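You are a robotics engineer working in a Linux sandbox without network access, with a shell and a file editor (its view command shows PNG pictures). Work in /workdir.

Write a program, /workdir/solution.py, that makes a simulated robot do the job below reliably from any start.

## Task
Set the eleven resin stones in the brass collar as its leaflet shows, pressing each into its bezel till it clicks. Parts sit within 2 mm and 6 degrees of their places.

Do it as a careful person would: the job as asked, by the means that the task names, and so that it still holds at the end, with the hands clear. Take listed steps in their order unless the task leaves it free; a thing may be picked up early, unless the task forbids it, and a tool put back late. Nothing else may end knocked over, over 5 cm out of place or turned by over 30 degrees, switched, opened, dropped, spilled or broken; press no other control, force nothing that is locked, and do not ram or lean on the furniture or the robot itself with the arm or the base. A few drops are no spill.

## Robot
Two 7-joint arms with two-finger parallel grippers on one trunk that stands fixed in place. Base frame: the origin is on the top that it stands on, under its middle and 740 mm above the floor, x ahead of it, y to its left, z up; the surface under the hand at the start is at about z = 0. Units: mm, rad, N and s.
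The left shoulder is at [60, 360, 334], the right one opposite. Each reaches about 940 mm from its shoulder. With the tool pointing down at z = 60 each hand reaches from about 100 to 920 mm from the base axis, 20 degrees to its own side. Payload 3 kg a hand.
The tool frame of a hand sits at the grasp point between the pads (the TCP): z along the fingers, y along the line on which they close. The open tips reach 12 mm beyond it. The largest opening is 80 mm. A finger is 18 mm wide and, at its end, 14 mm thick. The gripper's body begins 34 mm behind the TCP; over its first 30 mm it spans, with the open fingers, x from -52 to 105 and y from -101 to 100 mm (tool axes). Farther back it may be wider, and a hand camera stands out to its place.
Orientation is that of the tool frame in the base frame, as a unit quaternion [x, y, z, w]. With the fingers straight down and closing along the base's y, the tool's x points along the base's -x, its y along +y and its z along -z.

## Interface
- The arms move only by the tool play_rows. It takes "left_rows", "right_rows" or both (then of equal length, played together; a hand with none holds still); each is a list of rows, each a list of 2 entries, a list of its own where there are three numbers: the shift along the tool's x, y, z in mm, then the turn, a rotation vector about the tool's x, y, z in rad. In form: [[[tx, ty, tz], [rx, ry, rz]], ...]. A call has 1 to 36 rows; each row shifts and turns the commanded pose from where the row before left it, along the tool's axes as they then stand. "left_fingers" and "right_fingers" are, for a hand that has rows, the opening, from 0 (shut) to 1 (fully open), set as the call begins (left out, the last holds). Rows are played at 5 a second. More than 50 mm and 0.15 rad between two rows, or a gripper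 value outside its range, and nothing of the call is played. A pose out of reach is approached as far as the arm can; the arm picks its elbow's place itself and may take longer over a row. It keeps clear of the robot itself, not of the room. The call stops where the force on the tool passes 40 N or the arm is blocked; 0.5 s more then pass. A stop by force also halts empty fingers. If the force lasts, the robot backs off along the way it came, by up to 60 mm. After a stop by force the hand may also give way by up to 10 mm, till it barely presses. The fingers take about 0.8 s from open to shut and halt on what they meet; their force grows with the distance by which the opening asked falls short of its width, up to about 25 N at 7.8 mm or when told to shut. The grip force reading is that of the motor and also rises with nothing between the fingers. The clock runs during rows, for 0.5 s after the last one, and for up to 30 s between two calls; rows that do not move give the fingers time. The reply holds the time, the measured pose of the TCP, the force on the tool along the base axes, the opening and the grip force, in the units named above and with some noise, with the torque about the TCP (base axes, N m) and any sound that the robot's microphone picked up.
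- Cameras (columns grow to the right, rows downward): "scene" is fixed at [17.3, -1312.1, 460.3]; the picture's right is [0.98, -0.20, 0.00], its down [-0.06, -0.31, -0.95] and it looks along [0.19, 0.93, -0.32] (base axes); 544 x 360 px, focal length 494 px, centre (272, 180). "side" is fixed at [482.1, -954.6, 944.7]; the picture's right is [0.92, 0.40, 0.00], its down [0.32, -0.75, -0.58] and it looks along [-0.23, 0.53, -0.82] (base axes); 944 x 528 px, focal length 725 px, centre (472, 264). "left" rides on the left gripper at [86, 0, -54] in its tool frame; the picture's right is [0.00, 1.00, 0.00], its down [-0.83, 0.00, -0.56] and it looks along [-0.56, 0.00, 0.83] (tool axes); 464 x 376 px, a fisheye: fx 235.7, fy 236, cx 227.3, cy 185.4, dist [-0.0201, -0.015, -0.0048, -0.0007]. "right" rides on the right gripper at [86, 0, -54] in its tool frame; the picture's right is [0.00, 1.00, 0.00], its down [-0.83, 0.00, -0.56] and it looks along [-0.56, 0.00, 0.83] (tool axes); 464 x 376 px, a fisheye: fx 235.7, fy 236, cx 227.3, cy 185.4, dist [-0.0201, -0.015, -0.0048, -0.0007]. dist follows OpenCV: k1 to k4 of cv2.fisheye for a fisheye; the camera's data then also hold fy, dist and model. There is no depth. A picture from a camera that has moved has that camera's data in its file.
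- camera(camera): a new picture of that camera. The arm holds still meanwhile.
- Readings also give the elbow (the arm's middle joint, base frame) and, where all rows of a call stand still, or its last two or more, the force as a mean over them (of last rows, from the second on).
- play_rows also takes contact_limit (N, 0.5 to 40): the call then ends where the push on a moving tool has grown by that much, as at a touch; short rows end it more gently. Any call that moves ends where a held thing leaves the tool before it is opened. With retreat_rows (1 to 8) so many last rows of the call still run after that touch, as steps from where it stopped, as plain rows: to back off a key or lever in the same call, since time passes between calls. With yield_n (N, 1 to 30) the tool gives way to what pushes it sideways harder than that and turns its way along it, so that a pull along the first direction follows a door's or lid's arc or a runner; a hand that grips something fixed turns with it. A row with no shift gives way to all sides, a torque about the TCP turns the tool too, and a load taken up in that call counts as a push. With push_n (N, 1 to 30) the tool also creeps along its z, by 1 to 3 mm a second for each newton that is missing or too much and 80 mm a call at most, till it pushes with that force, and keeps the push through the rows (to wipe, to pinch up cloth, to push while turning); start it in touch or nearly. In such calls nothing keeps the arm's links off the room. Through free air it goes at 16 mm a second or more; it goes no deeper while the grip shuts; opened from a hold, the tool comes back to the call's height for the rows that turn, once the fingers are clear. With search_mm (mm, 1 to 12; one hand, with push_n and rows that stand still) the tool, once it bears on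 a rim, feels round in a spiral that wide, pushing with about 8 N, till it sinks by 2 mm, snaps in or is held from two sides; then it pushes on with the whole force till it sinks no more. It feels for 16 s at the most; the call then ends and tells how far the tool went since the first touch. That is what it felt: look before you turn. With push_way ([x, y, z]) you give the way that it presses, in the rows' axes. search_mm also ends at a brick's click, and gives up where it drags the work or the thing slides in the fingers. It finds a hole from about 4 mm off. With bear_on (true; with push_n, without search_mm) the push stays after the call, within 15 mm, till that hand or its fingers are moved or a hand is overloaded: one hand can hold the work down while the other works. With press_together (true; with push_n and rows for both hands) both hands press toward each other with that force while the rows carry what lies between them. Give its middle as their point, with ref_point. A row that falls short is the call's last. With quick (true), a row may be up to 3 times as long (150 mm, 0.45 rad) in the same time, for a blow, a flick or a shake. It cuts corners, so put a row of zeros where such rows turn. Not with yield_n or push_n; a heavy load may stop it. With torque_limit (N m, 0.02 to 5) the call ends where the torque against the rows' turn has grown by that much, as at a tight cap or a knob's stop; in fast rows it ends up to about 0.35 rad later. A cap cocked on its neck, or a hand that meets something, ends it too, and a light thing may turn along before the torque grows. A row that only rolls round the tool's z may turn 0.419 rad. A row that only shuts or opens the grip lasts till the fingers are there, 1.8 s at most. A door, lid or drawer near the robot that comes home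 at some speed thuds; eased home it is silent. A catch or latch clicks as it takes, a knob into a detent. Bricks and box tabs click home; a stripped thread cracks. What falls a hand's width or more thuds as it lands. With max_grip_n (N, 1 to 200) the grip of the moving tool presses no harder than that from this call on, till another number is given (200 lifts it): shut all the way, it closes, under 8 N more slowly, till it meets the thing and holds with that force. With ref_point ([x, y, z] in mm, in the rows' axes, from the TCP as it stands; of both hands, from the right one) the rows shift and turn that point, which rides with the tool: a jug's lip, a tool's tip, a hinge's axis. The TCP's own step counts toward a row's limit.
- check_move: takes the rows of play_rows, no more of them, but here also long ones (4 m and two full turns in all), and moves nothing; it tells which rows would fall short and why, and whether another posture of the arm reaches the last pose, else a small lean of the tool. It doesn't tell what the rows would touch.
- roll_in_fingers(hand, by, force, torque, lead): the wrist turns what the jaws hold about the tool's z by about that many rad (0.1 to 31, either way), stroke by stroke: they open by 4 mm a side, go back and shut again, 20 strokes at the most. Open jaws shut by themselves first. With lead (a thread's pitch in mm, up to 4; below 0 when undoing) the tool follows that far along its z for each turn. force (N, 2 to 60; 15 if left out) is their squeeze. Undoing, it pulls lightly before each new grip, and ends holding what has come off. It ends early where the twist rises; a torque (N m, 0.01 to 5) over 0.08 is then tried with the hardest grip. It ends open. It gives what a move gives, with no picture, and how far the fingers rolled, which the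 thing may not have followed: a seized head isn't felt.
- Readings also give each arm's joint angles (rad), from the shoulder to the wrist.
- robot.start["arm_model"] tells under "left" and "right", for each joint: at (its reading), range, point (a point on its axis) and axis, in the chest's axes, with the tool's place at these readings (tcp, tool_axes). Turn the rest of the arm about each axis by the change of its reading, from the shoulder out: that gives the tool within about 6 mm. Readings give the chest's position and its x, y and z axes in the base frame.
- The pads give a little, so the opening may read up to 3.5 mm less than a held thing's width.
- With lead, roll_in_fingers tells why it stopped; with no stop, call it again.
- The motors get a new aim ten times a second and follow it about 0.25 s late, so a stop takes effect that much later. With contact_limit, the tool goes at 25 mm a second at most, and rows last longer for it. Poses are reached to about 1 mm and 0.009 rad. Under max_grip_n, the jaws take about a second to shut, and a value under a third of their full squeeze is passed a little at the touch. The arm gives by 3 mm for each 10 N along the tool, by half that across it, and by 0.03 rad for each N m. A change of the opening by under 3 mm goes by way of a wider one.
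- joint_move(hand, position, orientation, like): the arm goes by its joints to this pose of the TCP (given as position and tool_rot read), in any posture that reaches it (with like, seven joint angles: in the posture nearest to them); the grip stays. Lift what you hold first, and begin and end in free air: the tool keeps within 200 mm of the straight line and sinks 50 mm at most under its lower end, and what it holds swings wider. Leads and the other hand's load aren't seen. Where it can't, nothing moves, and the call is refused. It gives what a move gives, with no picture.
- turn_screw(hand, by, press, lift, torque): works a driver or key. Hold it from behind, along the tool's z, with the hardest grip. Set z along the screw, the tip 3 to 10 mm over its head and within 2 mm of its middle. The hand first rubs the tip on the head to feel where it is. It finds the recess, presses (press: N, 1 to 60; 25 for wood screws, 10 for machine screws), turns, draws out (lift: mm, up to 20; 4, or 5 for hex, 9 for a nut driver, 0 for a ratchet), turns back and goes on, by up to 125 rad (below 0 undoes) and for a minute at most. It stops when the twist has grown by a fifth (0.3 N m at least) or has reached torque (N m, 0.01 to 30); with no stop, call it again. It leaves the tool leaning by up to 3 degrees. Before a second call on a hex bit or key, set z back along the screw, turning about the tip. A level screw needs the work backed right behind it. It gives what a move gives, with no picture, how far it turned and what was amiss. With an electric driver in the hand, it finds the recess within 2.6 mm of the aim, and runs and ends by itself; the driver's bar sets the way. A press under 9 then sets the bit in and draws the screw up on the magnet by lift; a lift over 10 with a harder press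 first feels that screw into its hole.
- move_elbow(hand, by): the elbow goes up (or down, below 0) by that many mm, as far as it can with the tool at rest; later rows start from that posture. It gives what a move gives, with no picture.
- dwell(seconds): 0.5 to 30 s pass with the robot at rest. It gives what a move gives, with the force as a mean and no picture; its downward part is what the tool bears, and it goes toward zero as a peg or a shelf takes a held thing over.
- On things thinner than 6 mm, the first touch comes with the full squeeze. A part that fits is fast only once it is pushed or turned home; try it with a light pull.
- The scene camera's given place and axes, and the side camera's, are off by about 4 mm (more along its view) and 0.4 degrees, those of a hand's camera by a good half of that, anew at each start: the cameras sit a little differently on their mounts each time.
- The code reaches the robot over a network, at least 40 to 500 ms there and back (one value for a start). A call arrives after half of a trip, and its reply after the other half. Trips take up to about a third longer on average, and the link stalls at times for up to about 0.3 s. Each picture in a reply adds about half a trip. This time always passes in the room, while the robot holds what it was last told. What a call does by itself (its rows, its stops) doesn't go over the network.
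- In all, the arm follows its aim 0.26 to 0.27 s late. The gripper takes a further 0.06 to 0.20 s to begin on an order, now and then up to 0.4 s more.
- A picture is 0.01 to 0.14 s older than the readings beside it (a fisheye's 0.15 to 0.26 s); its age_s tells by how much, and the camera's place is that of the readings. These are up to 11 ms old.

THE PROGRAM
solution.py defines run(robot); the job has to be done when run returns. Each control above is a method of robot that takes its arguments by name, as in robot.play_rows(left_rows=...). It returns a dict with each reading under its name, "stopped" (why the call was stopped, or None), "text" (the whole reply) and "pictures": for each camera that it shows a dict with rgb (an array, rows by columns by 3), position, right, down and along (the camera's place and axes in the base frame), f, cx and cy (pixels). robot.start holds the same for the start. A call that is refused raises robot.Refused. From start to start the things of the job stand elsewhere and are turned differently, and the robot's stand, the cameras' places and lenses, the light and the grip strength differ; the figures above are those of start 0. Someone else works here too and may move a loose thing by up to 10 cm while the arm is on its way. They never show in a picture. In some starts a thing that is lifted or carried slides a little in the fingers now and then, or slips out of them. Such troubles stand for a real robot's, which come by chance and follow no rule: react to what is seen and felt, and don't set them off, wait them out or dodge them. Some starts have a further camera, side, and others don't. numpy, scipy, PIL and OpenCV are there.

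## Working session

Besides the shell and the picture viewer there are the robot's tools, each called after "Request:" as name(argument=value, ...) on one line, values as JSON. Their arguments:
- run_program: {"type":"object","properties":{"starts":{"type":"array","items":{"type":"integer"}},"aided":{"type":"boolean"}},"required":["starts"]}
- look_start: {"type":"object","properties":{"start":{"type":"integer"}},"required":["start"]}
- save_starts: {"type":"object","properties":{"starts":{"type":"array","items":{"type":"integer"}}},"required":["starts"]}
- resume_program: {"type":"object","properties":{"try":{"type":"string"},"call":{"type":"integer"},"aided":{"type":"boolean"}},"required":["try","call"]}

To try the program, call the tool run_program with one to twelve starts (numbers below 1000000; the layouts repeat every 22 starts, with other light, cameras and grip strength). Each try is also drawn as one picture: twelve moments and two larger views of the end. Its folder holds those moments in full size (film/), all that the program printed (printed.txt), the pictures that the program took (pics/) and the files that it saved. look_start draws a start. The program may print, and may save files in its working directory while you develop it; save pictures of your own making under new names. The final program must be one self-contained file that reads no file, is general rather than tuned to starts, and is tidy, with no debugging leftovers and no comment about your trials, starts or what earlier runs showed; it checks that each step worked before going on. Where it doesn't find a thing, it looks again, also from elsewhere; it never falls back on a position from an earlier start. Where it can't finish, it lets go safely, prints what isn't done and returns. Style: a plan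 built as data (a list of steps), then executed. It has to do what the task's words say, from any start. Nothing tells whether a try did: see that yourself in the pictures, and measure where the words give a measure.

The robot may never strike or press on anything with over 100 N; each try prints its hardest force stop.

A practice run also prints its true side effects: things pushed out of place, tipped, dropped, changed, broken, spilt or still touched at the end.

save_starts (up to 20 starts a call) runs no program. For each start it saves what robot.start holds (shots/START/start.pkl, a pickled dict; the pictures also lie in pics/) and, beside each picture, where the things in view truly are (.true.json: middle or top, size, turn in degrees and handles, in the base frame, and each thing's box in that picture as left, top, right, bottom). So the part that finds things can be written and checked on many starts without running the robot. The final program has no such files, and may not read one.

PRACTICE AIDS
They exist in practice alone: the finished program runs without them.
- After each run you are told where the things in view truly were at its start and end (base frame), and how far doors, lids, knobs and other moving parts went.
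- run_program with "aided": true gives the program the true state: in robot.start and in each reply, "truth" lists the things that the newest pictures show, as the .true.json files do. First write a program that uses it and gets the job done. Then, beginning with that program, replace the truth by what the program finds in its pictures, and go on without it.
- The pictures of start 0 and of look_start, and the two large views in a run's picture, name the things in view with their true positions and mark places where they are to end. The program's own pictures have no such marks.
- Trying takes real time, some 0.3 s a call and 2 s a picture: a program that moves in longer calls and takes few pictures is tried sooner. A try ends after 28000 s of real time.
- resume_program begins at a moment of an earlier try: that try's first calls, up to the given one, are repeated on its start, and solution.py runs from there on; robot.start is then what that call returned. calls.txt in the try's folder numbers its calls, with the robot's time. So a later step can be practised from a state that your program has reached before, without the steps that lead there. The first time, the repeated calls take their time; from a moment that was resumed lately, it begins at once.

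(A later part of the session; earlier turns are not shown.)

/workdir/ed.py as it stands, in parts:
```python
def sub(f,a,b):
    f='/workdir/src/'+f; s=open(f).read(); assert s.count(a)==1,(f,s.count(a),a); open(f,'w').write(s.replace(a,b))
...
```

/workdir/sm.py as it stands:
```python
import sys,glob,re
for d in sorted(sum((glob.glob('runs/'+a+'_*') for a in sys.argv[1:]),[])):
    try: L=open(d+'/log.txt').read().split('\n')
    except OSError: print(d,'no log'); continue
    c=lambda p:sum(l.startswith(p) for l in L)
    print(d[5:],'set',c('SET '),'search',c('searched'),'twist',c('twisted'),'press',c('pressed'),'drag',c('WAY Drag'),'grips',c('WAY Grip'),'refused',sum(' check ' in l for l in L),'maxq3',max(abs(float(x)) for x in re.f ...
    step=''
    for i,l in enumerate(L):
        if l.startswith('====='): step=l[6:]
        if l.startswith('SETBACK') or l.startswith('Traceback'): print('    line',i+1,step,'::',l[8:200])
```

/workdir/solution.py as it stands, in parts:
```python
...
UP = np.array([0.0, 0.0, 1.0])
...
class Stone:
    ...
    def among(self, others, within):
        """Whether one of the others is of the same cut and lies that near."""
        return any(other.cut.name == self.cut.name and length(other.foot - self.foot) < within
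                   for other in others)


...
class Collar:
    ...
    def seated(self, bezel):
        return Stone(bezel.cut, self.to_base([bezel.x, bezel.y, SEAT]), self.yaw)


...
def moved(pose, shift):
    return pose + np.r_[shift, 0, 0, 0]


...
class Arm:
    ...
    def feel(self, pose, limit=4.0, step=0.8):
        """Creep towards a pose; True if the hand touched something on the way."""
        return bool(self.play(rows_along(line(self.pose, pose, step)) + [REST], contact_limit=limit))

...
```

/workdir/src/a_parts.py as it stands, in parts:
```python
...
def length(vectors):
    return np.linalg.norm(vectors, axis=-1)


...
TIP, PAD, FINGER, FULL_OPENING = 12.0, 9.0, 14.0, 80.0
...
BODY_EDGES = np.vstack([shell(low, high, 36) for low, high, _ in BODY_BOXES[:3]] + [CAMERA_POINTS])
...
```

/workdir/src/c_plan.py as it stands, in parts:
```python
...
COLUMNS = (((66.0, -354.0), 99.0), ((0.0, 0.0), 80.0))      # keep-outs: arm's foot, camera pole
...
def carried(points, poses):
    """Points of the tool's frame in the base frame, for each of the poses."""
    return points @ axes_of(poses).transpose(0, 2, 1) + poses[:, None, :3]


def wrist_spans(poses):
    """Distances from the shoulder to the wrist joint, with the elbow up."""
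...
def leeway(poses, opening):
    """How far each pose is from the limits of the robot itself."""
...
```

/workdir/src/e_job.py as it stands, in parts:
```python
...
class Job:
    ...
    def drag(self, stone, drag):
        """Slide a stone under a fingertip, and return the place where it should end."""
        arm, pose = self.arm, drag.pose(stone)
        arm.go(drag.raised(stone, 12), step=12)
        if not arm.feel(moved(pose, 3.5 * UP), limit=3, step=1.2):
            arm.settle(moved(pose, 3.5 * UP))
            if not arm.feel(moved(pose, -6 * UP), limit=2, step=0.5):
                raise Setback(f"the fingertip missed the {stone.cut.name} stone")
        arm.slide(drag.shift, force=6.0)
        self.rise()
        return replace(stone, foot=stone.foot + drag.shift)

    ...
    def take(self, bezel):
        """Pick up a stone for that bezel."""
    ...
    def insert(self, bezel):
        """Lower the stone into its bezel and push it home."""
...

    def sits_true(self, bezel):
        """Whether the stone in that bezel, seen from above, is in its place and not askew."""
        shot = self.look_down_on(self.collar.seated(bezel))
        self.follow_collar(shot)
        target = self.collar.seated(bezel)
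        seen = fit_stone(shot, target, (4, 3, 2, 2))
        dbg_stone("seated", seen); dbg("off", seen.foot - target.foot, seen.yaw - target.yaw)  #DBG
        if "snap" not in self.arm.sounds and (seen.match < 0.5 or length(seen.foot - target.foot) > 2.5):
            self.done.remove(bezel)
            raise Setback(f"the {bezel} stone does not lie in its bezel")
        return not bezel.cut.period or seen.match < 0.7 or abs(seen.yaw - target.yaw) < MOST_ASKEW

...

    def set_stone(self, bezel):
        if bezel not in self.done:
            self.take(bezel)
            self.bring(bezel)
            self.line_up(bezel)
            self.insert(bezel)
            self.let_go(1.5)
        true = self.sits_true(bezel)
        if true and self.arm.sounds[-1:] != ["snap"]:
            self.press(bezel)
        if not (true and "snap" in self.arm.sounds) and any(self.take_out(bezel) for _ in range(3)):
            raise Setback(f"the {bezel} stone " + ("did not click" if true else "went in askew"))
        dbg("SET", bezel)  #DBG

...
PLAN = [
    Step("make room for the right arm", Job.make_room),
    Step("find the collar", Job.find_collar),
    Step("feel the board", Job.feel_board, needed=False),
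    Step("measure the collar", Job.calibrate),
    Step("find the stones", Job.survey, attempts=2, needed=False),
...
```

```bash
cd /workdir && sed -n '158,166p;190,250p' runs/035_start69/log.txt | grep -v "picture\|rows=1 \|^saw" | cut -c1-330 | head -50; python - <<'EOF'
import glob,re,numpy as np
M=[];O=[]
for f in glob.glob('runs/035_*/log.txt')+glob.glob('runs/031_*/log.txt')+glob.glob('runs/029_*/log.txt'):
    L=open(f).read().split('\n')
    for i,l in enumerate(L):
        if l.startswith('inspect'):
            v=np.array(re.search(r'\[(.*?)\]',l).group(1).split(),float); M.append(float(l.split()[-1])); O.append(np.hypot(*v[:2]))
print(len(M),np.sort(M)[:8],np.sort(O)[-8:])
EOF
```

```text
look red [ 166.  -349.9    1.3] minus truth [-1.   1.1  1.3] 0.00 0.94
  #142 rows=4 fingers=1.0 t253 [ 227.  -344.4   81.     5.5   44.8   -0.1] F[-0.1 -0.1 -0.1] g79.3 q3 0.1 
  #144 rows=7 fingers=1.0 t256 [ 229.8 -399.9   65.3    0.1   57.6    0.2] F[-0.  -0.4 -0. ] g79.3 q3 -0.1 
===== lay out the red stones 1
  #169 rows=24 t300 [ 226.4 -342.1   79.6    5.2   44.9    0.1] F[-0.2 -0.2 -0.2] g79.3 q3 0.1 
look red [ 166.1 -349.9    1.3] minus truth [-0.9  1.1  1.3] 0.00 1.00
  #173 rows=7 fingers=1.0 t312 [ 229.8 -400.8   65.4    0.8   57.5    0. ] F[-0.1 -0.4  0.1] g79.3 q3 -0.1 
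look red [ 166.6 -350.2    1.3] minus truth [-0.4  0.8  1.3] 0.00 0.85
WAY Drag(offset=array([  5.7, -51. ,  27. ,   0.4,  57.5,   0. ]), shift=array([48.,  0.,  0.]), height=np.float64(12.963564955187943), lean=1.0)
  #176 rows=5 t316 [ 191.4 -401.1   41.4    0.2   57.7    0.1] F[-0.3  0.1  0.3] g79.3 q3 -0.1 
  #177 rows=19 contact_limit=3 t320 [ 177.8 -400.8   33.7    0.2   57.7    0.1] F[-0.3  0.4 -0.5] g79.3 q3 -0.1 
  #178 rows=2 t321 [ 177.7 -400.8   33.7    0.2   57.7    0.1] F[-0.8 -0.1 -0.3] g79.3 q3 -0.1 right hand out of reach, approached as far as the arm can: row 1 (row 1: the arm would meet the robot's body; short by 6.0 mm and 
  #179 rows=2 t322 [ 177.7 -400.8   33.7    0.2   57.7    0.1] F[ 0.6  0.6 -0.3] g79.3 q3 -0.1 right hand out of reach, approached as far as the arm can: row 1 (row 1: the arm would meet the robot's body; short by 6.0 mm and 
  #180 rows=2 t323 [ 177.7 -400.8   33.7    0.2   57.7    0.1] F[ 0.8  0.  -0.9] g79.3 q3 -0.1 right hand out of reach, approached as far as the arm can: row 1 (row 1: the arm would meet the robot's body; short by 6.0 mm and 
  #181 rows=2 t324 [ 177.7 -400.8   33.7    0.2   57.7    0.1] F[-1.1  0.2  0.4] g79.3 q3 -0.1 right hand out of reach, approached as far as the arm can: row 1 (row 1: the arm would meet the robot's body; short by 6.0 mm and 
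  #182 rows=27 contact_limit=2 t329 [ 174.4 -401.7   26.6    0.6   57.2    0.1] F[ 0.  -0.2  0.6] g79.3 q3 -0.1 stopped in row 21 (right hand): the force on the tool changed by as much as was asked; the commanded pose now lies on the row's li
  #183 rows=4 push_n=6.0 t331 [ 174.4 -401.6   25.9    0.7   57.4    0.4] F[-0.  -0.2  4.4] g79.2 q3 -0.1 
  #184 rows=8 push_n=6.0 t333 [ 183.1 -401.5   25.8    1.    57.4    0.4] F[-1.5  0.6  4.6] g79.3 q3 -0.1 
  #185 rows=9 push_n=6.0 t336 [ 193.6 -401.3   25.6    0.6   57.8    0.5] F[-1.7 -0.3  5.9] g79.3 q3 -0.1 
  #186 rows=8 push_n=6.0 t338 [ 203.2 -401.7   25.7    0.7   57.5    0.1] F[-2.1  1.4  5.7] g79.6 q3 -0.1 
  #187 rows=8 push_n=6.0 t340 [ 212.8 -402.1   26.1    0.5   57.2    0.1] F[-1.4 -0.2  5.4] g79.5 q3 -0.1 
  #188 rows=8 push_n=6.0 t343 [ 221.5 -401.6   25.4    0.9   57.2    0.7] F[-2.   1.   7.9] g79.6 q3 -0.1 
  #189 rows=8 t345 [ 285.5 -401.1   65.5    0.7   57.1    0.1] F[-0.7  0.3  1.1] g79.6 q3 -0.0 
  #191 rows=7 t348 [ 246.7 -348.4   63.9    3.4   34.9   -0. ] F[-0.2  0.4 -0.1] g79.6 q3 0.0 
look red [ 215.1 -349.7    1.3] minus truth [-0.9  0.3  1.3] 0.00 0.98
===== lay out the blue stones 0
  #195 rows=8 t353 [ 221.9 -278.6   66.    26.7   34.7   -0. ] F[-0.4  0.7  0.1] g79.6 q3 0.2 
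look blue [ 194.  -292.8    1.3] minus truth [-1.   1.2  1.3] 0.00 0.98
  #199 rows=6 fingers=1.0 t366 [ 213.2 -238.8   66.     6.9   35.    -0.1] F[0.1 0.2 0. ] g79.6 q3 0.3 
look blue [ 194.3 -293.     1.3] minus truth [-0.7  1.   1.3] 0.00 0.88
WAY Drag(offset=array([-6.4, 50.6, 28. ,  6.6, 35. ,  0. ]), shift=array([ 8. , 13.9,  0. ]), height=np.float64(12.963564955187943), lean=1.0)
  #202 rows=4 t369 [ 196.5 -241.6   41.9    6.4   35.     0.3] F[-0.6  0.4  0.2] g79.6 q3 0.3 
  #203 rows=12 contact_limit=3 t372 [ 187.7 -242.4   33.4    6.4   35.2   -0.1] F[ 0.  -0.2 -0.7] g79.6 q3 0.3 
  #204 rows=22 contact_limit=2 t376 [ 188.3 -242.2   27.2    6.3   35.2   -0.3] F[ 0.  -0.5 -0.5] g79.6 q3 0.3 stopped in row 15 (right hand): the force on the tool changed by as much as was asked; the commanded pose now lies on the row's li
  #205 rows=4 push_n=6.0 t378 [ 187.9 -242.4   26.4    6.7   35.1   -0.6] F[-0.5  0.4  5.4] g79.5 q3 0.3 
  #206 rows=7 push_n=6.0 t380 [ 191.7 -236.1   26.7    6.7   35.2   -0.6] F[-1.8 -0.6  5.7] g79.6 q3 0.3 
  #207 rows=7 push_n=6.0 t382 [ 196.5 -229.1   26.3    6.5   35.1   -0.9] F[-2.2 -2.7  8.5] g79.7 q3 0.3 
  #208 rows=6 t384 [ 224.8 -225.2   66.5    6.7   35.    -0.3] F[-0.5  0.5 -0.4] g79.5 q3 0.3 
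  #210 rows=6 t386 [ 230.2 -263.3   65.4   29.5   35.1    0.3] F[ 0.1 -0.5  0. ] g79.5 q3 0.3 
look blue [ 202.3 -279.9    1.3] minus truth [-1.7  0.1  1.3] 0.00 0.94
===== lay out the green stones 0
  #214 rows=13 fingers=0.34 t394 [436.8   3.4  66.2  21.8  24.7  -0.3] F[0.1 0.2 0.2] g27.1 q3 0.3 
264 [0.73 0.73 0.75 0.77 0.77 0.77 0.77 0.79] [0.82462113 0.82462113 0.82462113 0.84852814 0.86023253 0.90553851
 0.90553851 0.92195445]
```

```bash
cd /workdir && for d in 029_start25 029_start47 024_start25 029_start41 035_start85; do echo "== $d"; grep -A7 -E "^WAY Drag.*(57\.5|55\. )" runs/$d/log.txt | cut -c1-250 | sed 's/right hand out of reach, approached as far as the arm can: //; s/(right hand): the force on the tool changed.*//' | head -9; done; grep -n "#178" runs/035_start69/log.txt | cut -c1-400; python - <<'EOF'
exec(open('src/a_parts.py').read()+open('src/b_vision.py').read()+open('src/c_plan.py').read())
for p in ([177.7,-400.8,33.7,0.2,57.7,0.1],[172.3,-401.2,31.8,0.4,57.5,0],[172.3,-401.2,28.3,0.4,57.5,0],[174.4,-401.7,26.6,0.6,57.2,0.1]):
    P=np.array([p]); pts=carried(BODY_EDGES,P)[0]; r=length(pts[:,:2]-COLUMNS[0][0]); k=r.argmin()
    tips=np.array([(x, s*54, TIP) for x in (-PAD, PAD) for s in (-1, 1)]); t=length(carried(tips,P)[0][:,:2]-COLUMNS[0][0]).min()
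    print(p,'leeway',leeway(P,80).round(1),'span',wrist_spans(P).round(),'body',r[k].round(1),BODY_EDGES[k],'tip',t.round(1))
EOF
```

```text
== 029_start25
WAY Drag(offset=array([ 25.1, -44.6,  27.2,  24.2,  55. ,   0. ]), shift=array([ 33.9, -33.9,   0. ]), height=np.float64(12.963564955187943), lean=1.0)
  #148 rows=7 t259 [ 198.6 -392.5   36.    24.    54.9   -0.3] F[0.4 0.  0.1] g80.0 q3 0.0 row 6 (row 6: the arm would meet the robot's body; short by 7.0 mm and 
  #149 rows=2 t260 [ 198.7 -392.5   36.    24.    54.9   -0.3] F[-0.4  0.2 -1.1] g80.0 q3 0.0 row 1 (row 1: the arm would meet the robot's body; short by 9.0 mm and 
  #150 rows=2 t261 [ 198.6 -392.5   36.    24.    55.    -0.3] F[-0.2 -0.1 -0.4] g80.0 q3 0.0 row 1 (row 1: the arm would meet the robot's body; short by 8.0 mm and 
  #151 rows=2 t262 [ 198.6 -392.5   36.    24.1   54.9   -0.3] F[-0.7  0.1  0.7] g80.0 q3 0.0 row 1 (row 1: the arm would meet the robot's body; short by 8.0 mm and 
  #152 rows=2 t263 [ 198.6 -392.5   36.    24.    55.    -0.3] F[-0.4 -0.3  1. ] g80.0 q3 0.0 row 1 (row 1: the arm would meet the robot's body; short by 8.0 mm and 
  #153 rows=32 contact_limit=2 t269 [ 195.6 -397.5   26.7   24.3   55.1   -0.1] F[ 0.2 -0.7  0.7] g80.0 q3 -0.0 stopped in row 28 
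  #154 rows=4 push_n=6.0 t271 [ 195.5 -397.7   26.1   24.3   55.2    0.3] F[ 0.4 -0.2  4.2] g79.9 q3 -0.0 
== 029_start47
WAY Drag(offset=array([ 22.8, -46.7,  24.3,  20.2,  57.5,   3. ]), shift=array([ 33.9, -33.9,   0. ]), height=np.float64(12.963564955187943), lean=1.0)
  #130 rows=8 t212 [ 195.6 -395.5   31.6   20.3   57.4    3.4] F[ 0.  -0.8 -1. ] g80.2 q3 -0.0 row 7 (row 7: the arm would meet the robot's body; short by 5.0 mm and 
  #131 rows=2 t213 [ 194.7 -395.4   31.6   20.4   57.4    3.3] F[-0.2  0.5  0.8] g80.2 q3 -0.0 row 1 (row 1: the arm would meet the robot's body; short by 6.0 mm and 
  #132 rows=2 t214 [ 194.7 -395.4   31.6   20.4   57.4    3.3] F[ 1.  -0.1 -0.1] g80.2 q3 -0.0 row 1 (row 1: the arm would meet the robot's body; short by 4.0 mm and 
  #133 rows=2 t215 [ 194.7 -395.4   31.6   20.4   57.4    3.3] F[-0.9 -0.3  0.3] g80.2 q3 -0.0 row 1 (row 1: the arm would meet the robot's body; short by 5.0 mm and 
  #134 rows=2 t216 [ 194.7 -395.4   31.6   20.4   57.4    3.3] F[-0.2  0.4  0.6] g80.2 q3 -0.0 row 1 (row 1: the arm would meet the robot's body; short by 6.0 mm and 
  #135 rows=28 contact_limit=2 t220 [ 192.2 -396.2   23.4   20.3   57.6    3. ] F[ 0.  -0.5  1.7] g80.2 q3 -0.0 stopped in row 17 
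  #136 rows=4 push_n=6.0 t222 [ 192.4 -396.2   22.8   20.3   57.8    3.5] F[-0.3 -0.4  4.8] g80.2 q3 -0.0 
== 024_start25
WAY Drag(offset=array([ 25.8, -44.3,  27. ,  24.2,  57.5,   0. ]), shift=array([ 33.9, -33.9,   0. ]), height=13.0, lean=1.0)
  #123 rows=8 t211 [ 198.6 -394.    35.4   24.3   57.8    0.1] F[ 0.2 -0.4 -1.2] g80.1 q3 0.0 row 7 (row 7: the arm would meet the robot's body; short by 7.0 mm and 
  #124 rows=2 t212 [ 198.6 -393.9   35.5   24.3   57.8    0.1] F[0.1 0.6 0.1] g80.1 q3 0.0 row 1 (row 1: the arm would meet the robot's body; short by 7.0 mm and 
  #125 rows=2 t213 [ 198.6 -393.9   35.5   24.3   57.8    0.1] F[-0.1 -0.4  0.4] g80.1 q3 0.0 row 1 (row 1: the arm would meet the robot's body; short by 7.0 mm and 
  #126 rows=2 t214 [ 198.6 -393.9   35.5   24.3   57.8    0.1] F[0.7 0.3 1.1] g80.1 q3 0.0 row 1 (row 1: the arm would meet the robot's body; short by 8.0 mm and 
  #127 rows=2 t215 [ 198.6 -393.9   35.5   24.3   57.8    0.1] F[-0.4 -0.4 -0.5] g80.1 q3 0.0 row 1 (row 1: the arm would meet the robot's body; short by 7.0 mm and 
  #128 rows=31 contact_limit=2 t220 [ 195.2 -395.8   26.    24.4   57.8    0.3] F[ 0.6 -0.6  1.2] g80.1 q3 0.0 stopped in row 22 
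  #129 rows=4 push_n=6.0 t222 [ 195.1 -395.8   25.6   24.4   57.6    0.5] F[-0.3 -0.4  4.8] g79.7 q3 0.0 
== 029_start41
WAY Drag(offset=array([-17.4,  48.9,  24.3,  25.4,  57.5,  -3. ]), shift=array([22.6, 22.6,  0. ]), height=np.float64(12.963564955187943), lean=1.0)
  #113 rows=8 t202 [  90.2 -208.2   28.6   25.5   57.9   -2.9] F[-0.2 -0.4 -0.6] g79.6 q3 0.4 
  #114 rows=2 t203 [  89.  -209.3   28.8   25.5   57.2   -2.9] F[-0.1 -0.5  0.3] g79.6 q3 0.4 
  #115 rows=20 contact_limit=2 t207 [  90.  -209.    23.6   25.4   57.9   -3. ] F[-0.2  1.3  1. ] g79.6 q3 0.4 stopped in row 15 
  #116 rows=4 push_n=6.0 t208 [  90.1 -209.    23.1   25.4   57.8   -3.5] F[-0.5  0.2  4.3] g79.6 q3 0.4 
  #117 rows=13 push_n=6.0 t212 [ 101.1 -198.7   23.1   25.3   57.9   -3.5] F[-1.6 -1.5  4.4] g79.7 q3 0.4 
  #118 rows=14 push_n=6.0 t215 [ 113.5 -186.2   23.1   25.2   57.9   -3.6] F[-0.3 -1.   5.1] g79.8 q3 0.4 
  #119 rows=9 t218 [ 178.3 -152.7   67.8   25.4   57.6   -3. ] F[ 0.8  1.  -0.8] g79.7 q3 0.4 
== 035_start85
WAY Drag(offset=array([-16.6,  49.2,  24.3,  24.5,  57.5,  -3. ]), shift=array([16. , 27.7,  0. ]), height=np.float64(12.963564955187943), lean=1.0)
  #100 rows=5 t187 [ 108.9 -201.6   38.5   24.5   57.6   -3.2] F[ 1.  -0.1 -0.1] g80.2 q3 0.4 
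  #101 rows=19 contact_limit=3 t192 [  91.6 -209.8   28.1   25.    57.2   -3. ] F[ 0.  -0.8  0.4] g80.2 q3 0.4 
  #102 rows=2 t193 [  91.7 -209.9   28.1   24.5   57.1   -3. ] F[ 1.4  0.  -0.6] g80.2 q3 0.4 
  #103 rows=2 t194 [  91.7 -209.9   28.1   24.5   57.2   -3. ] F[ 1.1 -0.1  0.5] g80.2 q3 0.4 
  #104 rows=2 t195 [  91.7 -209.9   28.1   24.5   57.2   -3. ] F[-0.1  0.7  0. ] g80.2 q3 0.4 
  #105 rows=2 t196 [  91.7 -209.9   28.1   24.5   57.2   -3. ] F[ 0.2 -0.4 -0.7] g80.2 q3 0.4 
  #106 rows=18 contact_limit=2 t200 [  90.9 -209.3   23.5   24.5   57.7   -3.3] F[-0.3 -0.1  0.9] g80.2 q3 0.4 stopped in row 13 
205:  #178 rows=2 t321 [ 177.7 -400.8   33.7    0.2   57.7    0.1] F[-0.8 -0.1 -0.3] g79.3 q3 -0.1 right hand out of reach, approached as far as the arm can: row 1 (row 1: the arm would meet the robot's body; short by 6.0 mm and 
[177.7, -400.8, 33.7, 0.2, 57.7, 0.1] leeway [5.8] span [274.] body 107.5 [ 96.   12.5 -49. ] tip 96.8
[172.3, -401.2, 31.8, 0.4, 57.5, 0] leeway [0.2] span [270.] body 102.1 [ 96.   12.5 -49. ] tip 91.2
[172.3, -401.2, 28.3, 0.4, 57.5, 0] leeway [0.2] span [271.] body 102.1 [ 96.   12.5 -49. ] tip 91.2
[174.4, -401.7, 26.6, 0.6, 57.2, 0.1] leeway [2.1] span [273.] body 103.7 [ 96.   12.5 -49. ] tip 93.1
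```

```bash
cd /workdir && cat > /tmp/e5.py <<'EOF'
import sys; sys.path.insert(0,'/workdir')
from ed import *
sub('e_job.py','''            if not arm.feel(moved(pose, -6 * UP), limit=2, step=0.5):
''','''            if not any(arm.feel(moved(pose, -depth * UP), limit=2, step=0.5) for depth in (6, 10)):
''')
sub('e_job.py','''    def set_stone(self, bezel):
        if bezel not in self.done:
            self.take(bezel)
''','''    def set_stone(self, bezel):
        if bezel not in self.done and not self.clicked_in_by_itself(bezel):
            self.arm.sounds.clear()
            self.take(bezel)
''')
sub('e_job.py','''    def sits_true(self, bezel):''','''    def clicked_in_by_itself(self, bezel):
        """Count a stone as set if it left the fingers with a click and now shows in its bezel."""
        for stone in self.loose:
            if "snap" in self.arm.sounds and stone.among([self.collar.seated(bezel)], 5):
                self.loose.remove(stone)
                self.done.append(bezel)
                return True
        return False

    def sits_true(self, bezel):''')
EOF
python /tmp/e5.py
cat > exp3.py <<'EOF'


PLAN[:] = [s for s in PLAN[:11] if not s.name.startswith("lay out") or "red" in s.name or "blue" in s.name]
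EOF
cat src/[a-e]_*.py exp3.py src/z_dev.py > solution.py; python -c "import solution; print([s.name for s in solution.PLAN])"
```

```text
['make room for the right arm', 'find the collar', 'feel the board', 'measure the collar', 'find the stones', 'lay out the red stones', 'lay out the blue stones']
```

Request:
run_program(starts=[91,135,157,179,63,129], aided=true)

```text
start 91: the program ran to its end; ended at 236 s after 146 calls; force stops 0; side effects: none; picture: runs/036_start91/film.png
truly, at the start (base frame, mm): oval teal stone middle [411.0, -441.0, 6.0], turned -40.0 degrees; square orange stone middle [118.0, -78.0, 6.0], turned -72.0 degrees; square orange stone middle [170.0, -250.0, 6.0], turned -120.0 degrees; oval purple stone middle [352.0, -356.0, 6.0], turned -46.0 degrees; oval purple stone middle [202.0, -79.0, 6.0], turned -154.0 degrees; round red stone middle [167.0, -350.0, 6.0], turned -81.0 degrees; round red stone middle [365.0, -41.0, 6.0], turned -117.0 degrees; round blue stone middle [265.0, -45.0, 6.0], turned -80.0 degrees; round blue stone middle [195.0, -294.0, 6.0], turned -81.0 degrees; six-sided green stone middle [419.0, -5.0, 6.0], turned -98.0 degrees; six-sided green stone middle [284.0, 49.0, 6.0], turned -20.0 degrees; collar leaflet middle [586.0, -169.0, 133.0], turned -91.0 degrees; clasp tin middle [290.0, -585.0, 9.0], turned -90.0 degrees; purple bead vial middle [290.0, -645.0, 23.0], turned -90.0 degrees; teal bead vial middle [230.0, -585.0, 23.0], turned -90.0 degrees; white elastic reel middle [230.0, -645.0, 15.0], turned -90.0 degrees
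truly, at the end (base frame, mm): oval teal stone middle [411.0, -441.0, 6.0], turned -40.0 degrees; square orange stone middle [118.0, -78.0, 6.0], turned -72.0 degrees; square orange stone middle [170.0, -250.0, 6.0], turned -120.0 degrees; oval purple stone middle [352.0, -356.0, 6.0], turned -46.0 degrees; oval purple stone middle [202.0, -79.0, 6.0], turned -154.0 degrees; round red stone middle [282.0, -355.0, 6.0], turned -66.0 degrees; round red stone middle [365.0, -41.0, 6.0], turned -117.0 degrees; round blue stone middle [265.0, -45.0, 6.0], turned -80.0 degrees; round blue stone middle [208.0, -281.0, 6.0], turned -81.0 degrees; six-sided green stone middle [419.0, -5.0, 6.0], turned -98.0 degrees; six-sided green stone middle [284.0, 49.0, 6.0], turned -20.0 degrees; brass collar middle [358.0, -190.0, 23.0], turned -90.0 degrees; collar leaflet middle [586.0, -169.0, 133.0], turned -91.0 degrees; loom leaflet middle [614.0, 405.0, 133.0], turned -90.0 degrees; blue thread spool middle [475.0, 290.0, 18.0], turned -90.0 degrees; clasp tin middle [290.0, -585.0, 9.0], turned -90.0 degrees
All eleven stones are set.

start 135: the program ran to its end; ended at 193 s after 115 calls; force stops 0; side effects: none; picture: runs/036_start135/film.png
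truly, at the start (base frame, mm): oval teal stone middle [411.0, -441.0, 6.0], turned -40.0 degrees; square orange stone middle [118.0, -78.0, 6.0], turned -72.0 degrees; square orange stone middle [170.0, -250.0, 6.0], turned -120.0 degrees; oval purple stone middle [352.0, -356.0, 6.0], turned -46.0 degrees; oval purple stone middle [202.0, -79.0, 6.0], turned -154.0 degrees; round red stone middle [167.0, -350.0, 6.0], turned -81.0 degrees; round red stone middle [365.0, -41.0, 6.0], turned -117.0 degrees; round blue stone middle [265.0, -45.0, 6.0], turned -80.0 degrees; round blue stone middle [195.0, -294.0, 6.0], turned -81.0 degrees; six-sided green stone middle [419.0, -5.0, 6.0], turned -98.0 degrees; six-sided green stone middle [284.0, 49.0, 6.0], turned -20.0 degrees; collar leaflet middle [586.0, -169.0, 133.0], turned -91.0 degrees; clasp tin middle [290.0, -585.0, 9.0], turned -90.0 degrees; purple bead vial middle [290.0, -645.0, 23.0], turned -90.0 degrees; teal bead vial middle [230.0, -585.0, 23.0], turned -90.0 degrees; white elastic reel middle [230.0, -645.0, 15.0], turned -90.0 degrees
truly, at the end (base frame, mm): oval teal stone middle [411.0, -441.0, 6.0], turned -40.0 degrees; square orange stone middle [118.0, -78.0, 6.0], turned -72.0 degrees; square orange stone middle [170.0, -250.0, 6.0], turned -120.0 degrees; oval purple stone middle [352.0, -356.0, 6.0], turned -46.0 degrees; oval purple stone middle [202.0, -79.0, 6.0], turned -154.0 degrees; round red stone middle [283.0, -355.0, 6.0], turned -125.0 degrees; round red stone middle [365.0, -41.0, 6.0], turned -117.0 degrees; round blue stone middle [265.0, -45.0, 6.0], turned -80.0 degrees; round blue stone middle [204.0, -279.0, 6.0], turned -81.0 degrees; six-sided green stone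 middle [419.0, -5.0, 6.0], turned -98.0 degrees; six-sided green stone middle [284.0, 49.0, 6.0], turned -20.0 degrees; brass collar middle [358.0, -190.0, 23.0], turned -90.0 degrees; collar leaflet middle [586.0, -169.0, 133.0], turned -91.0 degrees; loom leaflet middle [614.0, 405.0, 133.0], turned -90.0 degrees; blue thread spool middle [475.0, 290.0, 18.0], turned -90.0 degrees; clasp tin middle [290.0, -585.0, 9.0], turned -90.0 degrees
All eleven stones are set.

start 157: the program ran to its end; ended at 155 s after 93 calls; force stops 0; side effects: none; picture: runs/036_start157/film.png
truly, at the start (base frame, mm): oval teal stone middle [411.0, -441.0, 6.0], turned -40.0 degrees; square orange stone middle [118.0, -78.0, 6.0], turned -72.0 degrees; square orange stone middle [170.0, -250.0, 6.0], turned -120.0 degrees; oval purple stone middle [352.0, -356.0, 6.0], turned -46.0 degrees; oval purple stone middle [202.0, -79.0, 6.0], turned -154.0 degrees; round red stone middle [167.0, -350.0, 6.0], turned -81.0 degrees; round red stone middle [365.0, -41.0, 6.0], turned -117.0 degrees; round blue stone middle [265.0, -45.0, 6.0], turned -80.0 degrees; round blue stone middle [195.0, -294.0, 6.0], turned -81.0 degrees; six-sided green stone middle [419.0, -5.0, 6.0], turned -98.0 degrees; six-sided green stone middle [284.0, 49.0, 6.0], turned -20.0 degrees; collar leaflet middle [586.0, -169.0, 133.0], turned -91.0 degrees; clasp tin middle [290.0, -585.0, 9.0], turned -90.0 degrees; teal bead vial middle [230.0, -585.0, 23.0], turned -90.0 degrees; brass collar middle [358.0, -190.0, 23.0], turned -90.0 degrees; purple bead vial middle [290.0, -645.0, 23.0], turned -90.0 degrees
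truly, at the end (base frame, mm): oval teal stone middle [411.0, -441.0, 6.0], turned -40.0 degrees; square orange stone middle [118.0, -78.0, 6.0], turned -72.0 degrees; square orange stone middle [170.0, -250.0, 6.0], turned -120.0 degrees; oval purple stone middle [352.0, -356.0, 6.0], turned -46.0 degrees; oval purple stone middle [202.0, -79.0, 6.0], turned -154.0 degrees; round red stone middle [216.0, -350.0, 6.0], turned -80.0 degrees; round red stone middle [365.0, -41.0, 6.0], turned -117.0 degrees; round blue stone middle [265.0, -45.0, 6.0], turned -80.0 degrees; round blue stone middle [207.0, -281.0, 6.0], turned -81.0 degrees; six-sided green stone middle [419.0, -5.0, 6.0], turned -98.0 degrees; six-sided green stone middle [284.0, 49.0, 6.0], turned -20.0 degrees; brass collar middle [358.0, -190.0, 23.0], turned -90.0 degrees; collar leaflet middle [586.0, -169.0, 133.0], turned -91.0 degrees; loom leaflet middle [614.0, 405.0, 133.0], turned -90.0 degrees; blue thread spool middle [475.0, 290.0, 18.0], turned -90.0 degrees; clasp tin middle [290.0, -585.0, 9.0], turned -90.0 degrees
All eleven stones are set.

start 179: the program ran to its end; ended at 491 s after 237 calls; force stops 0; side effects: none; picture: runs/036_start179/film.png
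truly, at the start (base frame, mm): oval teal stone middle [411.0, -441.0, 6.0], turned -40.0 degrees; square orange stone middle [118.0, -78.0, 6.0], turned -72.0 degrees; square orange stone middle [170.0, -250.0, 6.0], turned -120.0 degrees; oval purple stone middle [352.0, -356.0, 6.0], turned -46.0 degrees; oval purple stone middle [202.0, -79.0, 6.0], turned -154.0 degrees; round red stone middle [167.0, -350.0, 6.0], turned -81.0 degrees; round red stone middle [365.0, -41.0, 6.0], turned -117.0 degrees; round blue stone middle [265.0, -45.0, 6.0], turned -80.0 degrees; round blue stone middle [195.0, -294.0, 6.0], turned -81.0 degrees; six-sided green stone middle [419.0, -5.0, 6.0], turned -98.0 degrees; six-sided green stone middle [284.0, 49.0, 6.0], turned -20.0 degrees; collar leaflet middle [586.0, -169.0, 133.0], turned -91.0 degrees; brass collar middle [358.0, -190.0, 23.0], turned -90.0 degrees; clasp tin middle [290.0, -585.0, 9.0], turned -90.0 degrees; teal bead vial middle [230.0, -585.0, 23.0], turned -90.0 degrees; purple bead vial middle [290.0, -645.0, 23.0], turned -90.0 degrees
truly, at the end (base frame, mm): oval teal stone middle [411.0, -441.0, 6.0], turned -40.0 degrees; square orange stone middle [118.0, -78.0, 6.0], turned -72.0 degrees; square orange stone middle [170.0, -250.0, 6.0], turned -120.0 degrees; oval purple stone middle [352.0, -356.0, 6.0], turned -46.0 degrees; oval purple stone middle [202.0, -79.0, 6.0], turned -154.0 degrees; round red stone middle [283.0, -356.0, 6.0], turned -73.0 degrees; round red stone middle [365.0, -41.0, 6.0], turned -117.0 degrees; round blue stone middle [265.0, -45.0, 6.0], turned -80.0 degrees; round blue stone middle [205.0, -281.0, 6.0], turned -81.0 degrees; six-sided green stone middle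 [419.0, -5.0, 6.0], turned -98.0 degrees; six-sided green stone middle [284.0, 49.0, 6.0], turned -20.0 degrees; brass collar middle [358.0, -190.0, 23.0], turned -90.0 degrees; collar leaflet middle [586.0, -169.0, 133.0], turned -91.0 degrees; loom leaflet middle [614.0, 405.0, 133.0], turned -90.0 degrees; blue thread spool middle [475.0, 290.0, 18.0], turned -90.0 degrees; clasp tin middle [290.0, -585.0, 9.0], turned -90.0 degrees
lay out the red stones: the red stone does not come within reach
All eleven stones are set.

start 63: the program ran to its end; ended at 201 s after 110 calls; force stops 0; side effects: none; picture: runs/036_start63/film.png
truly, at the start (base frame, mm): oval teal stone middle [382.0, -444.0, 6.0], turned -58.0 degrees; square orange stone middle [354.0, -13.0, 6.0], turned -52.0 degrees; square orange stone middle [317.0, -407.0, 6.0], turned -113.0 degrees; oval purple stone middle [296.0, -348.0, 6.0], turned -80.0 degrees; oval purple stone middle [161.0, 44.0, 6.0], turned -162.0 degrees; round red stone middle [107.0, -257.0, 6.0], turned -68.0 degrees; round red stone middle [239.0, -28.0, 6.0], turned -78.0 degrees; round blue stone middle [201.0, -140.0, 6.0], turned -62.0 degrees; round blue stone middle [182.0, -284.0, 6.0], turned -105.0 degrees; six-sided green stone middle [436.0, 0.0, 6.0], turned -81.0 degrees; six-sided green stone middle [167.0, -57.0, 6.0], turned -45.0 degrees; collar leaflet middle [602.0, -175.0, 133.0], turned -87.0 degrees; clasp tin middle [290.0, -585.0, 9.0], turned -90.0 degrees; purple bead vial middle [290.0, -645.0, 23.0], turned -90.0 degrees; teal bead vial middle [230.0, -585.0, 23.0], turned -90.0 degrees; white elastic reel middle [230.0, -645.0, 15.0], turned -90.0 degrees
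truly, at the end (base frame, mm): oval teal stone middle [382.0, -444.0, 6.0], turned -58.0 degrees; square orange stone middle [354.0, -13.0, 6.0], turned -52.0 degrees; square orange stone middle [317.0, -407.0, 6.0], turned -113.0 degrees; oval purple stone middle [296.0, -348.0, 6.0], turned -80.0 degrees; oval purple stone middle [161.0, 44.0, 6.0], turned -162.0 degrees; round red stone middle [385.0, -355.0, 6.0], turned 171.0 degrees; round red stone middle [239.0, -28.0, 6.0], turned -78.0 degrees; round blue stone middle [201.0, -140.0, 6.0], turned -62.0 degrees; round blue stone middle [198.0, -284.0, 6.0], turned -105.0 degrees; six-sided green stone middle [436.0, 0.0, 6.0], turned -81.0 degrees; six-sided green stone middle [167.0, -57.0, 6.0], turned -45.0 degrees; brass collar middle [358.0, -190.0, 23.0], turned -90.0 degrees; collar leaflet middle [602.0, -175.0, 133.0], turned -87.0 degrees; loom leaflet middle [614.0, 405.0, 133.0], turned -90.0 degrees; blue thread spool middle [475.0, 290.0, 18.0], turned -90.0 degrees; clasp tin middle [290.0, -585.0, 9.0], turned -90.0 degrees
All eleven stones are set.

start 129: the program ran to its end; ended at 218 s after 111 calls; force stops 0; side effects: none; picture: runs/036_start129/film.png
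truly, at the start (base frame, mm): oval teal stone middle [382.0, -444.0, 6.0], turned -58.0 degrees; square orange stone middle [354.0, -13.0, 6.0], turned -52.0 degrees; square orange stone middle [317.0, -407.0, 6.0], turned -113.0 degrees; oval purple stone middle [296.0, -348.0, 6.0], turned -80.0 degrees; oval purple stone middle [161.0, 44.0, 6.0], turned -162.0 degrees; round red stone middle [107.0, -257.0, 6.0], turned -68.0 degrees; round red stone middle [239.0, -28.0, 6.0], turned -78.0 degrees; round blue stone middle [201.0, -140.0, 6.0], turned -62.0 degrees; round blue stone middle [182.0, -284.0, 6.0], turned -105.0 degrees; six-sided green stone middle [436.0, 0.0, 6.0], turned -81.0 degrees; six-sided green stone middle [167.0, -57.0, 6.0], turned -45.0 degrees; collar leaflet middle [602.0, -175.0, 133.0], turned -87.0 degrees; comb bar middle [365.0, 150.0, 10.0], turned -90.0 degrees; brass collar middle [358.0, -190.0, 23.0], turned -90.0 degrees; warp roller middle [373.0, 210.0, 12.0], turned -90.0 degrees; clasp tin middle [290.0, -585.0, 9.0], turned -90.0 degrees
truly, at the end (base frame, mm): oval teal stone middle [382.0, -444.0, 6.0], turned -58.0 degrees; square orange stone middle [354.0, -13.0, 6.0], turned -52.0 degrees; square orange stone middle [317.0, -407.0, 6.0], turned -113.0 degrees; oval purple stone middle [296.0, -348.0, 6.0], turned -80.0 degrees; oval purple stone middle [161.0, 44.0, 6.0], turned -162.0 degrees; round red stone middle [380.0, -358.0, 6.0], turned -143.0 degrees; round red stone middle [239.0, -28.0, 6.0], turned -78.0 degrees; round blue stone middle [201.0, -140.0, 6.0], turned -62.0 degrees; round blue stone middle [196.0, -275.0, 6.0], turned -105.0 degrees; six-sided green stone middle [436.0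, 0.0, 6.0], turned -81.0 degrees; six-sided green stone middle [167.0, -57.0, 6.0], turned -45.0 degrees; brass collar middle [358.0, -190.0, 23.0], turned -90.0 degrees; collar leaflet middle [602.0, -175.0, 133.0], turned -87.0 degrees; loom leaflet middle [614.0, 405.0, 133.0], turned -90.0 degrees; blue thread spool middle [475.0, 290.0, 18.0], turned -90.0 degrees; clasp tin middle [290.0, -585.0, 9.0], turned -90.0 degrees
All eleven stones are set.
```

```bash
cd /workdir && python sm.py 036 | cut -c1-120; for s in 179 91; do echo "== $s"; grep -E "^(WAY|look red|SETBACK)|contact_limit=2 |push_n" runs/036_start$s/log.txt | sed 's/right hand out of reach, approached as far as the arm can: //; s/(right hand): the force on the tool changed.*//; s/, height=np.*//' | cut -c1-150 | head -$([ $s = 179 ] && echo 62 || echo 24); done
```

```text
036_start129 set 0 search 0 twist 0 press 0 drag 2 grips 1 refused 0 maxq3 0.5 real time 151
036_start135 set 0 search 0 twist 0 press 0 drag 2 grips 1 refused 0 maxq3 0.3 real time 147
036_start157 set 0 search 0 twist 0 press 0 drag 2 grips 0 refused 0 maxq3 0.3 real time 133
036_start179 set 0 search 0 twist 0 press 0 drag 8 grips 1 refused 0 maxq3 0.4 real time 370
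    line 184 lay out the red stones 0 :: the red stone does not come within reach
036_start63 set 0 search 0 twist 0 press 0 drag 2 grips 1 refused 0 maxq3 0.5 real time 164
036_start91 set 0 search 0 twist 0 press 0 drag 3 grips 1 refused 6 maxq3 0.4 real time 204
== 179
look red [ 167.3 -349.6    1.1] minus truth [0.3 0.4 1.1] 0.00 1.00
look red [ 167.2 -349.3    1.1] minus truth [0.2 0.7 1.1] 0.00 0.79
WAY Drag(offset=array([ 37.2, -35.3,  27. ,  40.5,  57.5,   0. ]), shift=array([48.,  0.,  0.])
  #60 rows=27 contact_limit=2 t103 [ 206.6 -382.6   25.9   40.5   57.2   -0. ] F[-0.1 -0.4 -0.3] g79.6 q3 0.0 stopped in row 18 
  #61 rows=4 push_n=6.0 t104 [ 206.5 -382.7   25.5   40.4   57.2    0.2] F[-0.5 -0.8  5.3] g79.6 q3 0.0 
  #62 rows=8 push_n=6.0 t107 [ 216.1 -382.7   25.5   40.5   57.1    0.1] F[-0.8 -1.4  2.4] g79.6 q3 0.0 
  #63 rows=8 push_n=6.0 t109 [ 225.1 -383.7   24.7   40.7   57.    -0.1] F[-2.4 -3.5  4.4] g79.6 q3 0.0 
  #64 rows=8 push_n=6.0 t112 [ 234.7 -382.8   25.1   40.5   57.     0.3] F[-4.6 -6.4  6.7] g79.6 q3 0.0 
  #65 rows=8 push_n=6.0 t114 [ 244.6 -382.5   25.5   40.1   57.2    0.5] F[-5.  -5.1  7.5] g79.6 q3 0.0 
  #66 rows=8 push_n=6.0 t116 [ 254.2 -382.6   25.6   40.6   57.     0.1] F[-5.3 -6.1  7.6] g79.6 q3 0.0 
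look red [ 166.7 -349.6    1.1] minus truth [-0.3  1.4  1.1] 0.00 0.98
look red [ 168.  -349.1    1.1] minus truth [1.  1.9 1.1] 0.00 0.73
WAY Drag(offset=array([ 37.2, -35.3,  27. ,  40.6,  57.5,   0. ]), shift=array([48.,  0.,  0.])
  #82 rows=28 contact_limit=2 t158 [ 206.5 -383.5   26.2   40.7   57.8   -0.1] F[0.3 0.5 0.8] g79.2 q3 0.1 stopped in row 28 
  #83 rows=4 push_n=6.0 t160 [ 206.4 -383.6   25.8   40.6   57.8    0.3] F[-0.1 -0.6  4.9] g79.2 q3 0.1 
  #84 rows=8 push_n=6.0 t162 [ 214.6 -384.    25.6   40.9   57.7    0.3] F[-2.8 -1.5  8.2] g79.7 q3 0.0 
  #85 rows=9 push_n=6.0 t165 [ 227.1 -383.3   25.8   40.6   57.5    0.1] F[-0.5 -1.5  5.1] g79.3 q3 0.0 
  #86 rows=7 push_n=6.0 t167 [ 235.1 -384.3   24.7   40.7   57.6    0.1] F[-3.9 -3.7  8.9] g79.5 q3 0.0 
  #87 rows=8 push_n=6.0 t170 [ 243.6 -384.3   24.3   40.6   57.5    0.3] F[-5.6 -4.3  6.8] g79.5 q3 0.0 
  #88 rows=9 push_n=6.0 t172 [ 254.2 -384.    25.4   40.7   58.     0.2] F[-4.2 -5.7  7. ] g79.5 q3 0.0 
look red [ 188.9 -349.5    1.1] minus truth [-0.1  0.5 -0.9] 177.34 0.85 lie 90 tilt 91
look red [ 189.  -349.3    1.1] minus truth [-0.   0.7 -0.9] 178.38 0.90 lie 90 tilt 91
WAY Drag(offset=array([ 33.2, -38.7,  30.9,  39.7,  40. ,   0. ]), shift=array([13.9, -8. ,  0. ])
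  #101 rows=21 contact_limit=2 t203 [ 222.4 -387.9   30.4   39.7   40.    -0.1] F[-0.7  0.5 -0.3] g79.5 q3 0.0 stopped in row 13 
  #102 rows=4 push_n=6.0 t205 [ 222.4 -388.    29.6   39.8   40.     0.4] F[ 0.2 -0.7  5.4] g79.5 q3 0.0 
  #103 rows=7 push_n=6.0 t207 [ 229.8 -391.3   29.7   39.7   39.9    0.4] F[1.4 1.1 5.2] g79.5 q3 0.0 
  #104 rows=7 push_n=6.0 t209 [ 235.4 -396.5   27.3   39.8   40.3   -0.1] F[0.5 0.4 0. ] g79.5 q3 -0.0 
look red [ 179.2 -354.8    1.1] minus truth [-0.8  2.2  1.1] 0.00 0.96 lie 180 tilt 167
look red [ 179.6 -355.3    1.1] minus truth [-0.4  1.7  1.1] 0.00 0.85 lie 180 tilt 167
WAY Drag(offset=array([ 20.9, -46.6,  27.9,  22.5,  42.5,   0. ]), shift=array([32.,  0.,  0.])
  #117 rows=20 contact_limit=2 t240 [ 200.4 -401.8   28.5   22.6   42.5    0.1] F[ 0.9 -0.9  0.6] g79.2 q3 -0.0 stopped in row 10 
  #118 rows=4 push_n=6.0 t241 [ 201.  -401.9   27.8   22.5   42.6    0.5] F[ 0.7 -1.1  4.4] g79.1 q3 -0.0 
  #119 rows=9 push_n=6.0 t244 [ 211.5 -401.9   25.7   22.4   42.5    0.6] F[0.  1.  4.6] g79.2 q3 -0.0 
look red [ 181.6 -353.7    1.1] minus truth [0.6 1.3 1.1] 0.00 0.96 lie 180 tilt 170
look red [ 181.6 -353.6    1.1] minus truth [0.6 1.4 1.1] 0.00 0.83 lie 180 tilt 170
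WAY Drag(offset=array([ 24.6, -44.7,  27.9,  28. ,  40. ,   0. ]), shift=array([32.,  0.,  0.])
  #133 rows=21 contact_limit=2 t274 [ 206.5 -398.1   27.5   28.    40.     0.1] F[ 0.5 -1.   1.2] g79.1 q3 -0.0 stopped in row 12 
  #134 rows=4 push_n=6.0 t276 [ 207.2 -398.2   26.9   28.1   39.9    0.4] F[ 1.1 -1.6  4.2] g79.0 q3 -0.0 
  #135 rows=9 push_n=6.0 t278 [ 217.7 -398.8   25.2   28.    40.    -0. ] F[ 0.2 -0.6  0.2] g79.4 q3 -0.0 
  #136 rows=9 push_n=6.0 t281 [ 228.3 -398.    15.4   28.1   39.6    0.3] F[0.4 0.9 2. ] g79.4 q3 -0.0 
look red [ 175.5 -352.9    1.1] minus truth [-0.5  2.1  1.1] 0.00 0.73 lie 180 tilt 167
look red [ 175.  -353.3    1.1] minus truth [-1.   1.7  1.1] 0.00 0.77 lie 0 tilt 167
look red [ 175.1 -353.2    1.1] minus truth [-0.9  1.8  1.1] 0.00 0.77 lie 0 tilt 167
WAY Drag(offset=array([ 35.3, -37.1,  27.2,  38.3,  55. ,   0. ]), shift=array([32.,  0.,  0.])
  #152 rows=21 contact_limit=2 t326 [ 209.8 -389.5   27.7   38.1   54.8   -0.2] F[-0.7 -0.1  2.3] g79.6 q3 0.1 stopped in row 11 
  #153 rows=4 push_n=6.0 t327 [ 210.6 -389.8   26.5   38.1   55.     0.4] F[ 0.3 -0.7  4.4] g79.3 q3 0.1 
  #154 rows=9 push_n=6.0 t330 [ 221.1 -389.2   27.    38.    54.8    0.4] F[1.  1.7 3.9] g79.6 q3 0.1 
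  #155 rows=9 push_n=6.0 t333 [ 231.4 -390.3   19.2   38.1   54.8   -0.1] F[ 0.3 -1.2  0. ] g79.5 q3 0.1 
look red [ 183.2 -354.1    1.1] minus truth [1.2 0.9 0.1] 0.00 0.79 lie 0 tilt 131
SETBACK the red stone does not come within reach
look red [ 183.4 -354.     1.1] minus truth [1.4 1.  0.1] 0.00 0.75 lie 0 tilt 131
look red [ 183.2 -353.4    1.1] minus truth [1.2 1.6 0.1] 0.00 0.92 lie 0 tilt 131
WAY Drag(offset=array([ 24.5, -44.7,  27.9,  27.8,  40. ,   0. ]), shift=array([32.,  0.,  0.])
  #185 rows=21 contact_limit=2 t390 [ 208.2 -398.2   31.1   28.    40.3    0. ] F[0.6 0.1 1.4] g79.5 q3 -0.0 stopped in row 5 
  #186 rows=4 push_n=6.0 t392 [ 208.2 -398.    30.5   28.    40.2    0.3] F[-0.1  0.4  4. ] g79.5 q3 -0.0 
  #187 rows=9 push_n=6.0 t395 [ 219.3 -397.8   28.7   27.8   40.1    0.1] F[2.2 0.  2.3] g79.5 q3 -0.0 
  #188 rows=8 push_n=6.0 t397 [ 229.7 -398.2   25.2   27.9   40.2    0.3] F[ 0.9 -0.3  1.9] g79.0 q3 -0.0 
look red [ 200.5 -354.3    1.1] minus truth [0.5 0.7 1.1] 0.00 1.00
look red [ 200.3 -354.3    1.1] minus truth [0.3 0.7 1.1] 0.00 1.00
WAY Grip(turn=np.float64(-70.0), pitch=44, lean=1.0, play=3.0, height=3.0, lowest=0.0, least_margin=2)
look red [ 282.9 -354.9    1.1] minus truth [-0.1  1.1  1.1] 0.00 1.00
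WAY Drag(offset=array([ 44.3, -25.3,  27.9,  61.6,  32.5,   0. ]), shift=array([11.3, 11.3,  0. ])
== 91
look red [ 166.2 -350.     1.2] minus truth [-0.8  0.   1.2] 0.00 0.90
look red [ 166.5 -349.7    1.2] minus truth [-0.5  0.3  1.2] 0.00 0.75
WAY Drag(offset=array([ 37.1, -35.4,  27. ,  40.4,  57.5,   0. ]), shift=array([48.,  0.,  0.])
  #62 rows=32 contact_limit=2 t94 [ 206.7 -383.7   25.9   40.5   57.5   -0.1] F[0.5 0.3 0.4] g79.9 q3 0.0 stopped in row 24 
  #63 rows=4 push_n=6.0 t95 [ 206.8 -383.8   25.4   40.5   57.6    0.2] F[ 0.5 -0.2  4.4] g79.8 q3 0.0 
  #64 rows=8 push_n=6.0 t98 [ 216.2 -383.6   24.9   40.4   57.4   -0.2] F[-0.4  0.1  1.1] g79.9 q3 0.0 
  #65 rows=8 push_n=6.0 t100 [ 225.6 -384.8   23.5   40.6   57.1    0.6] F[-3.9 -4.1  8.6] g79.9 q3 0.0 
  #66 rows=8 push_n=6.0 t102 [ 234.3 -384.    23.9   40.1   57.2    0.5] F[-5.1 -6.7  8.3] g79.9 q3 0.0 
  #67 rows=9 push_n=6.0 t104 [ 246.8 -383.7   25.2   40.3   57.7    0.1] F[-3.4 -4.5  6.4] g79.9 q3 0.0 
  #68 rows=7 push_n=6.0 t106 [ 253.8 -384.2   25.3   40.5   57.8    0. ] F[-6.2 -6.7  8.2] g79.9 q3 0.0 
look red [ 163.1 -351.5    1.2] minus truth [-1.9  0.5  1.2] 0.00 1.00
look red [ 164.3 -351.3    1.2] minus truth [-0.7  0.7  1.2] 0.00 0.79
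WAY Drag(offset=array([ 41. , -38.5,  24.2,  39.7,  57.5,   3. ]), shift=array([48.,  0.,  0.])
  #90 rows=26 contact_limit=2 t143 [ 205.7 -389.4   23.1   39.6   57.3    3. ] F[-0.1  0.   0.3] g79.9 q3 0.0 stopped in row 15 
  #91 rows=4 push_n=6.0 t144 [ 205.6 -389.6   22.4   39.6   57.6    3.6] F[ 0.3 -0.6  4.1] g79.9 q3 0.0 
  #92 rows=8 push_n=6.0 t146 [ 215.2 -389.4   22.2   39.8   57.7    3.8] F[-2.   0.2  5.8] g79.9 q3 0.0 
  #93 rows=8 push_n=6.0 t149 [ 224.7 -389.4   22.3   39.7   57.7    3.7] F[-1.4  0.2  5.5] g79.9 q3 0.0 
  #94 rows=8 push_n=6.0 t151 [ 234.5 -389.8   22.7   39.4   57.6    3.4] F[-1.7 -0.3  5.4] g79.9 q3 0.0 
  #95 rows=8 push_n=6.0 t153 [ 243.4 -389.1   22.6   39.4   57.6    3.4] F[-0.5  0.2  4.5] g79.9 q3 0.0 
  #96 rows=8 push_n=6.0 t155 [ 254.6 -389.6   22.4   39.6   57.6    3.8] F[-0.7 -0.2  5.5] g79.9 q3 0.0 
look red [ 212.2 -350.8    1.2] minus truth [-0.8  1.2  1.2] 0.00 1.00
look red [ 212.1 -351.1    1.2] minus truth [-0.9  0.9  1.2] 0.00 1.00
WAY Grip(turn=np.float64(10.0), pitch=40, lean=1.0, play=3.0, height=3.0, lowest=0.0, least_margin=2)
look red [ 281.2 -354.4    1.2] minus truth [-0.8  0.6  1.2] 0.00 1.00
```

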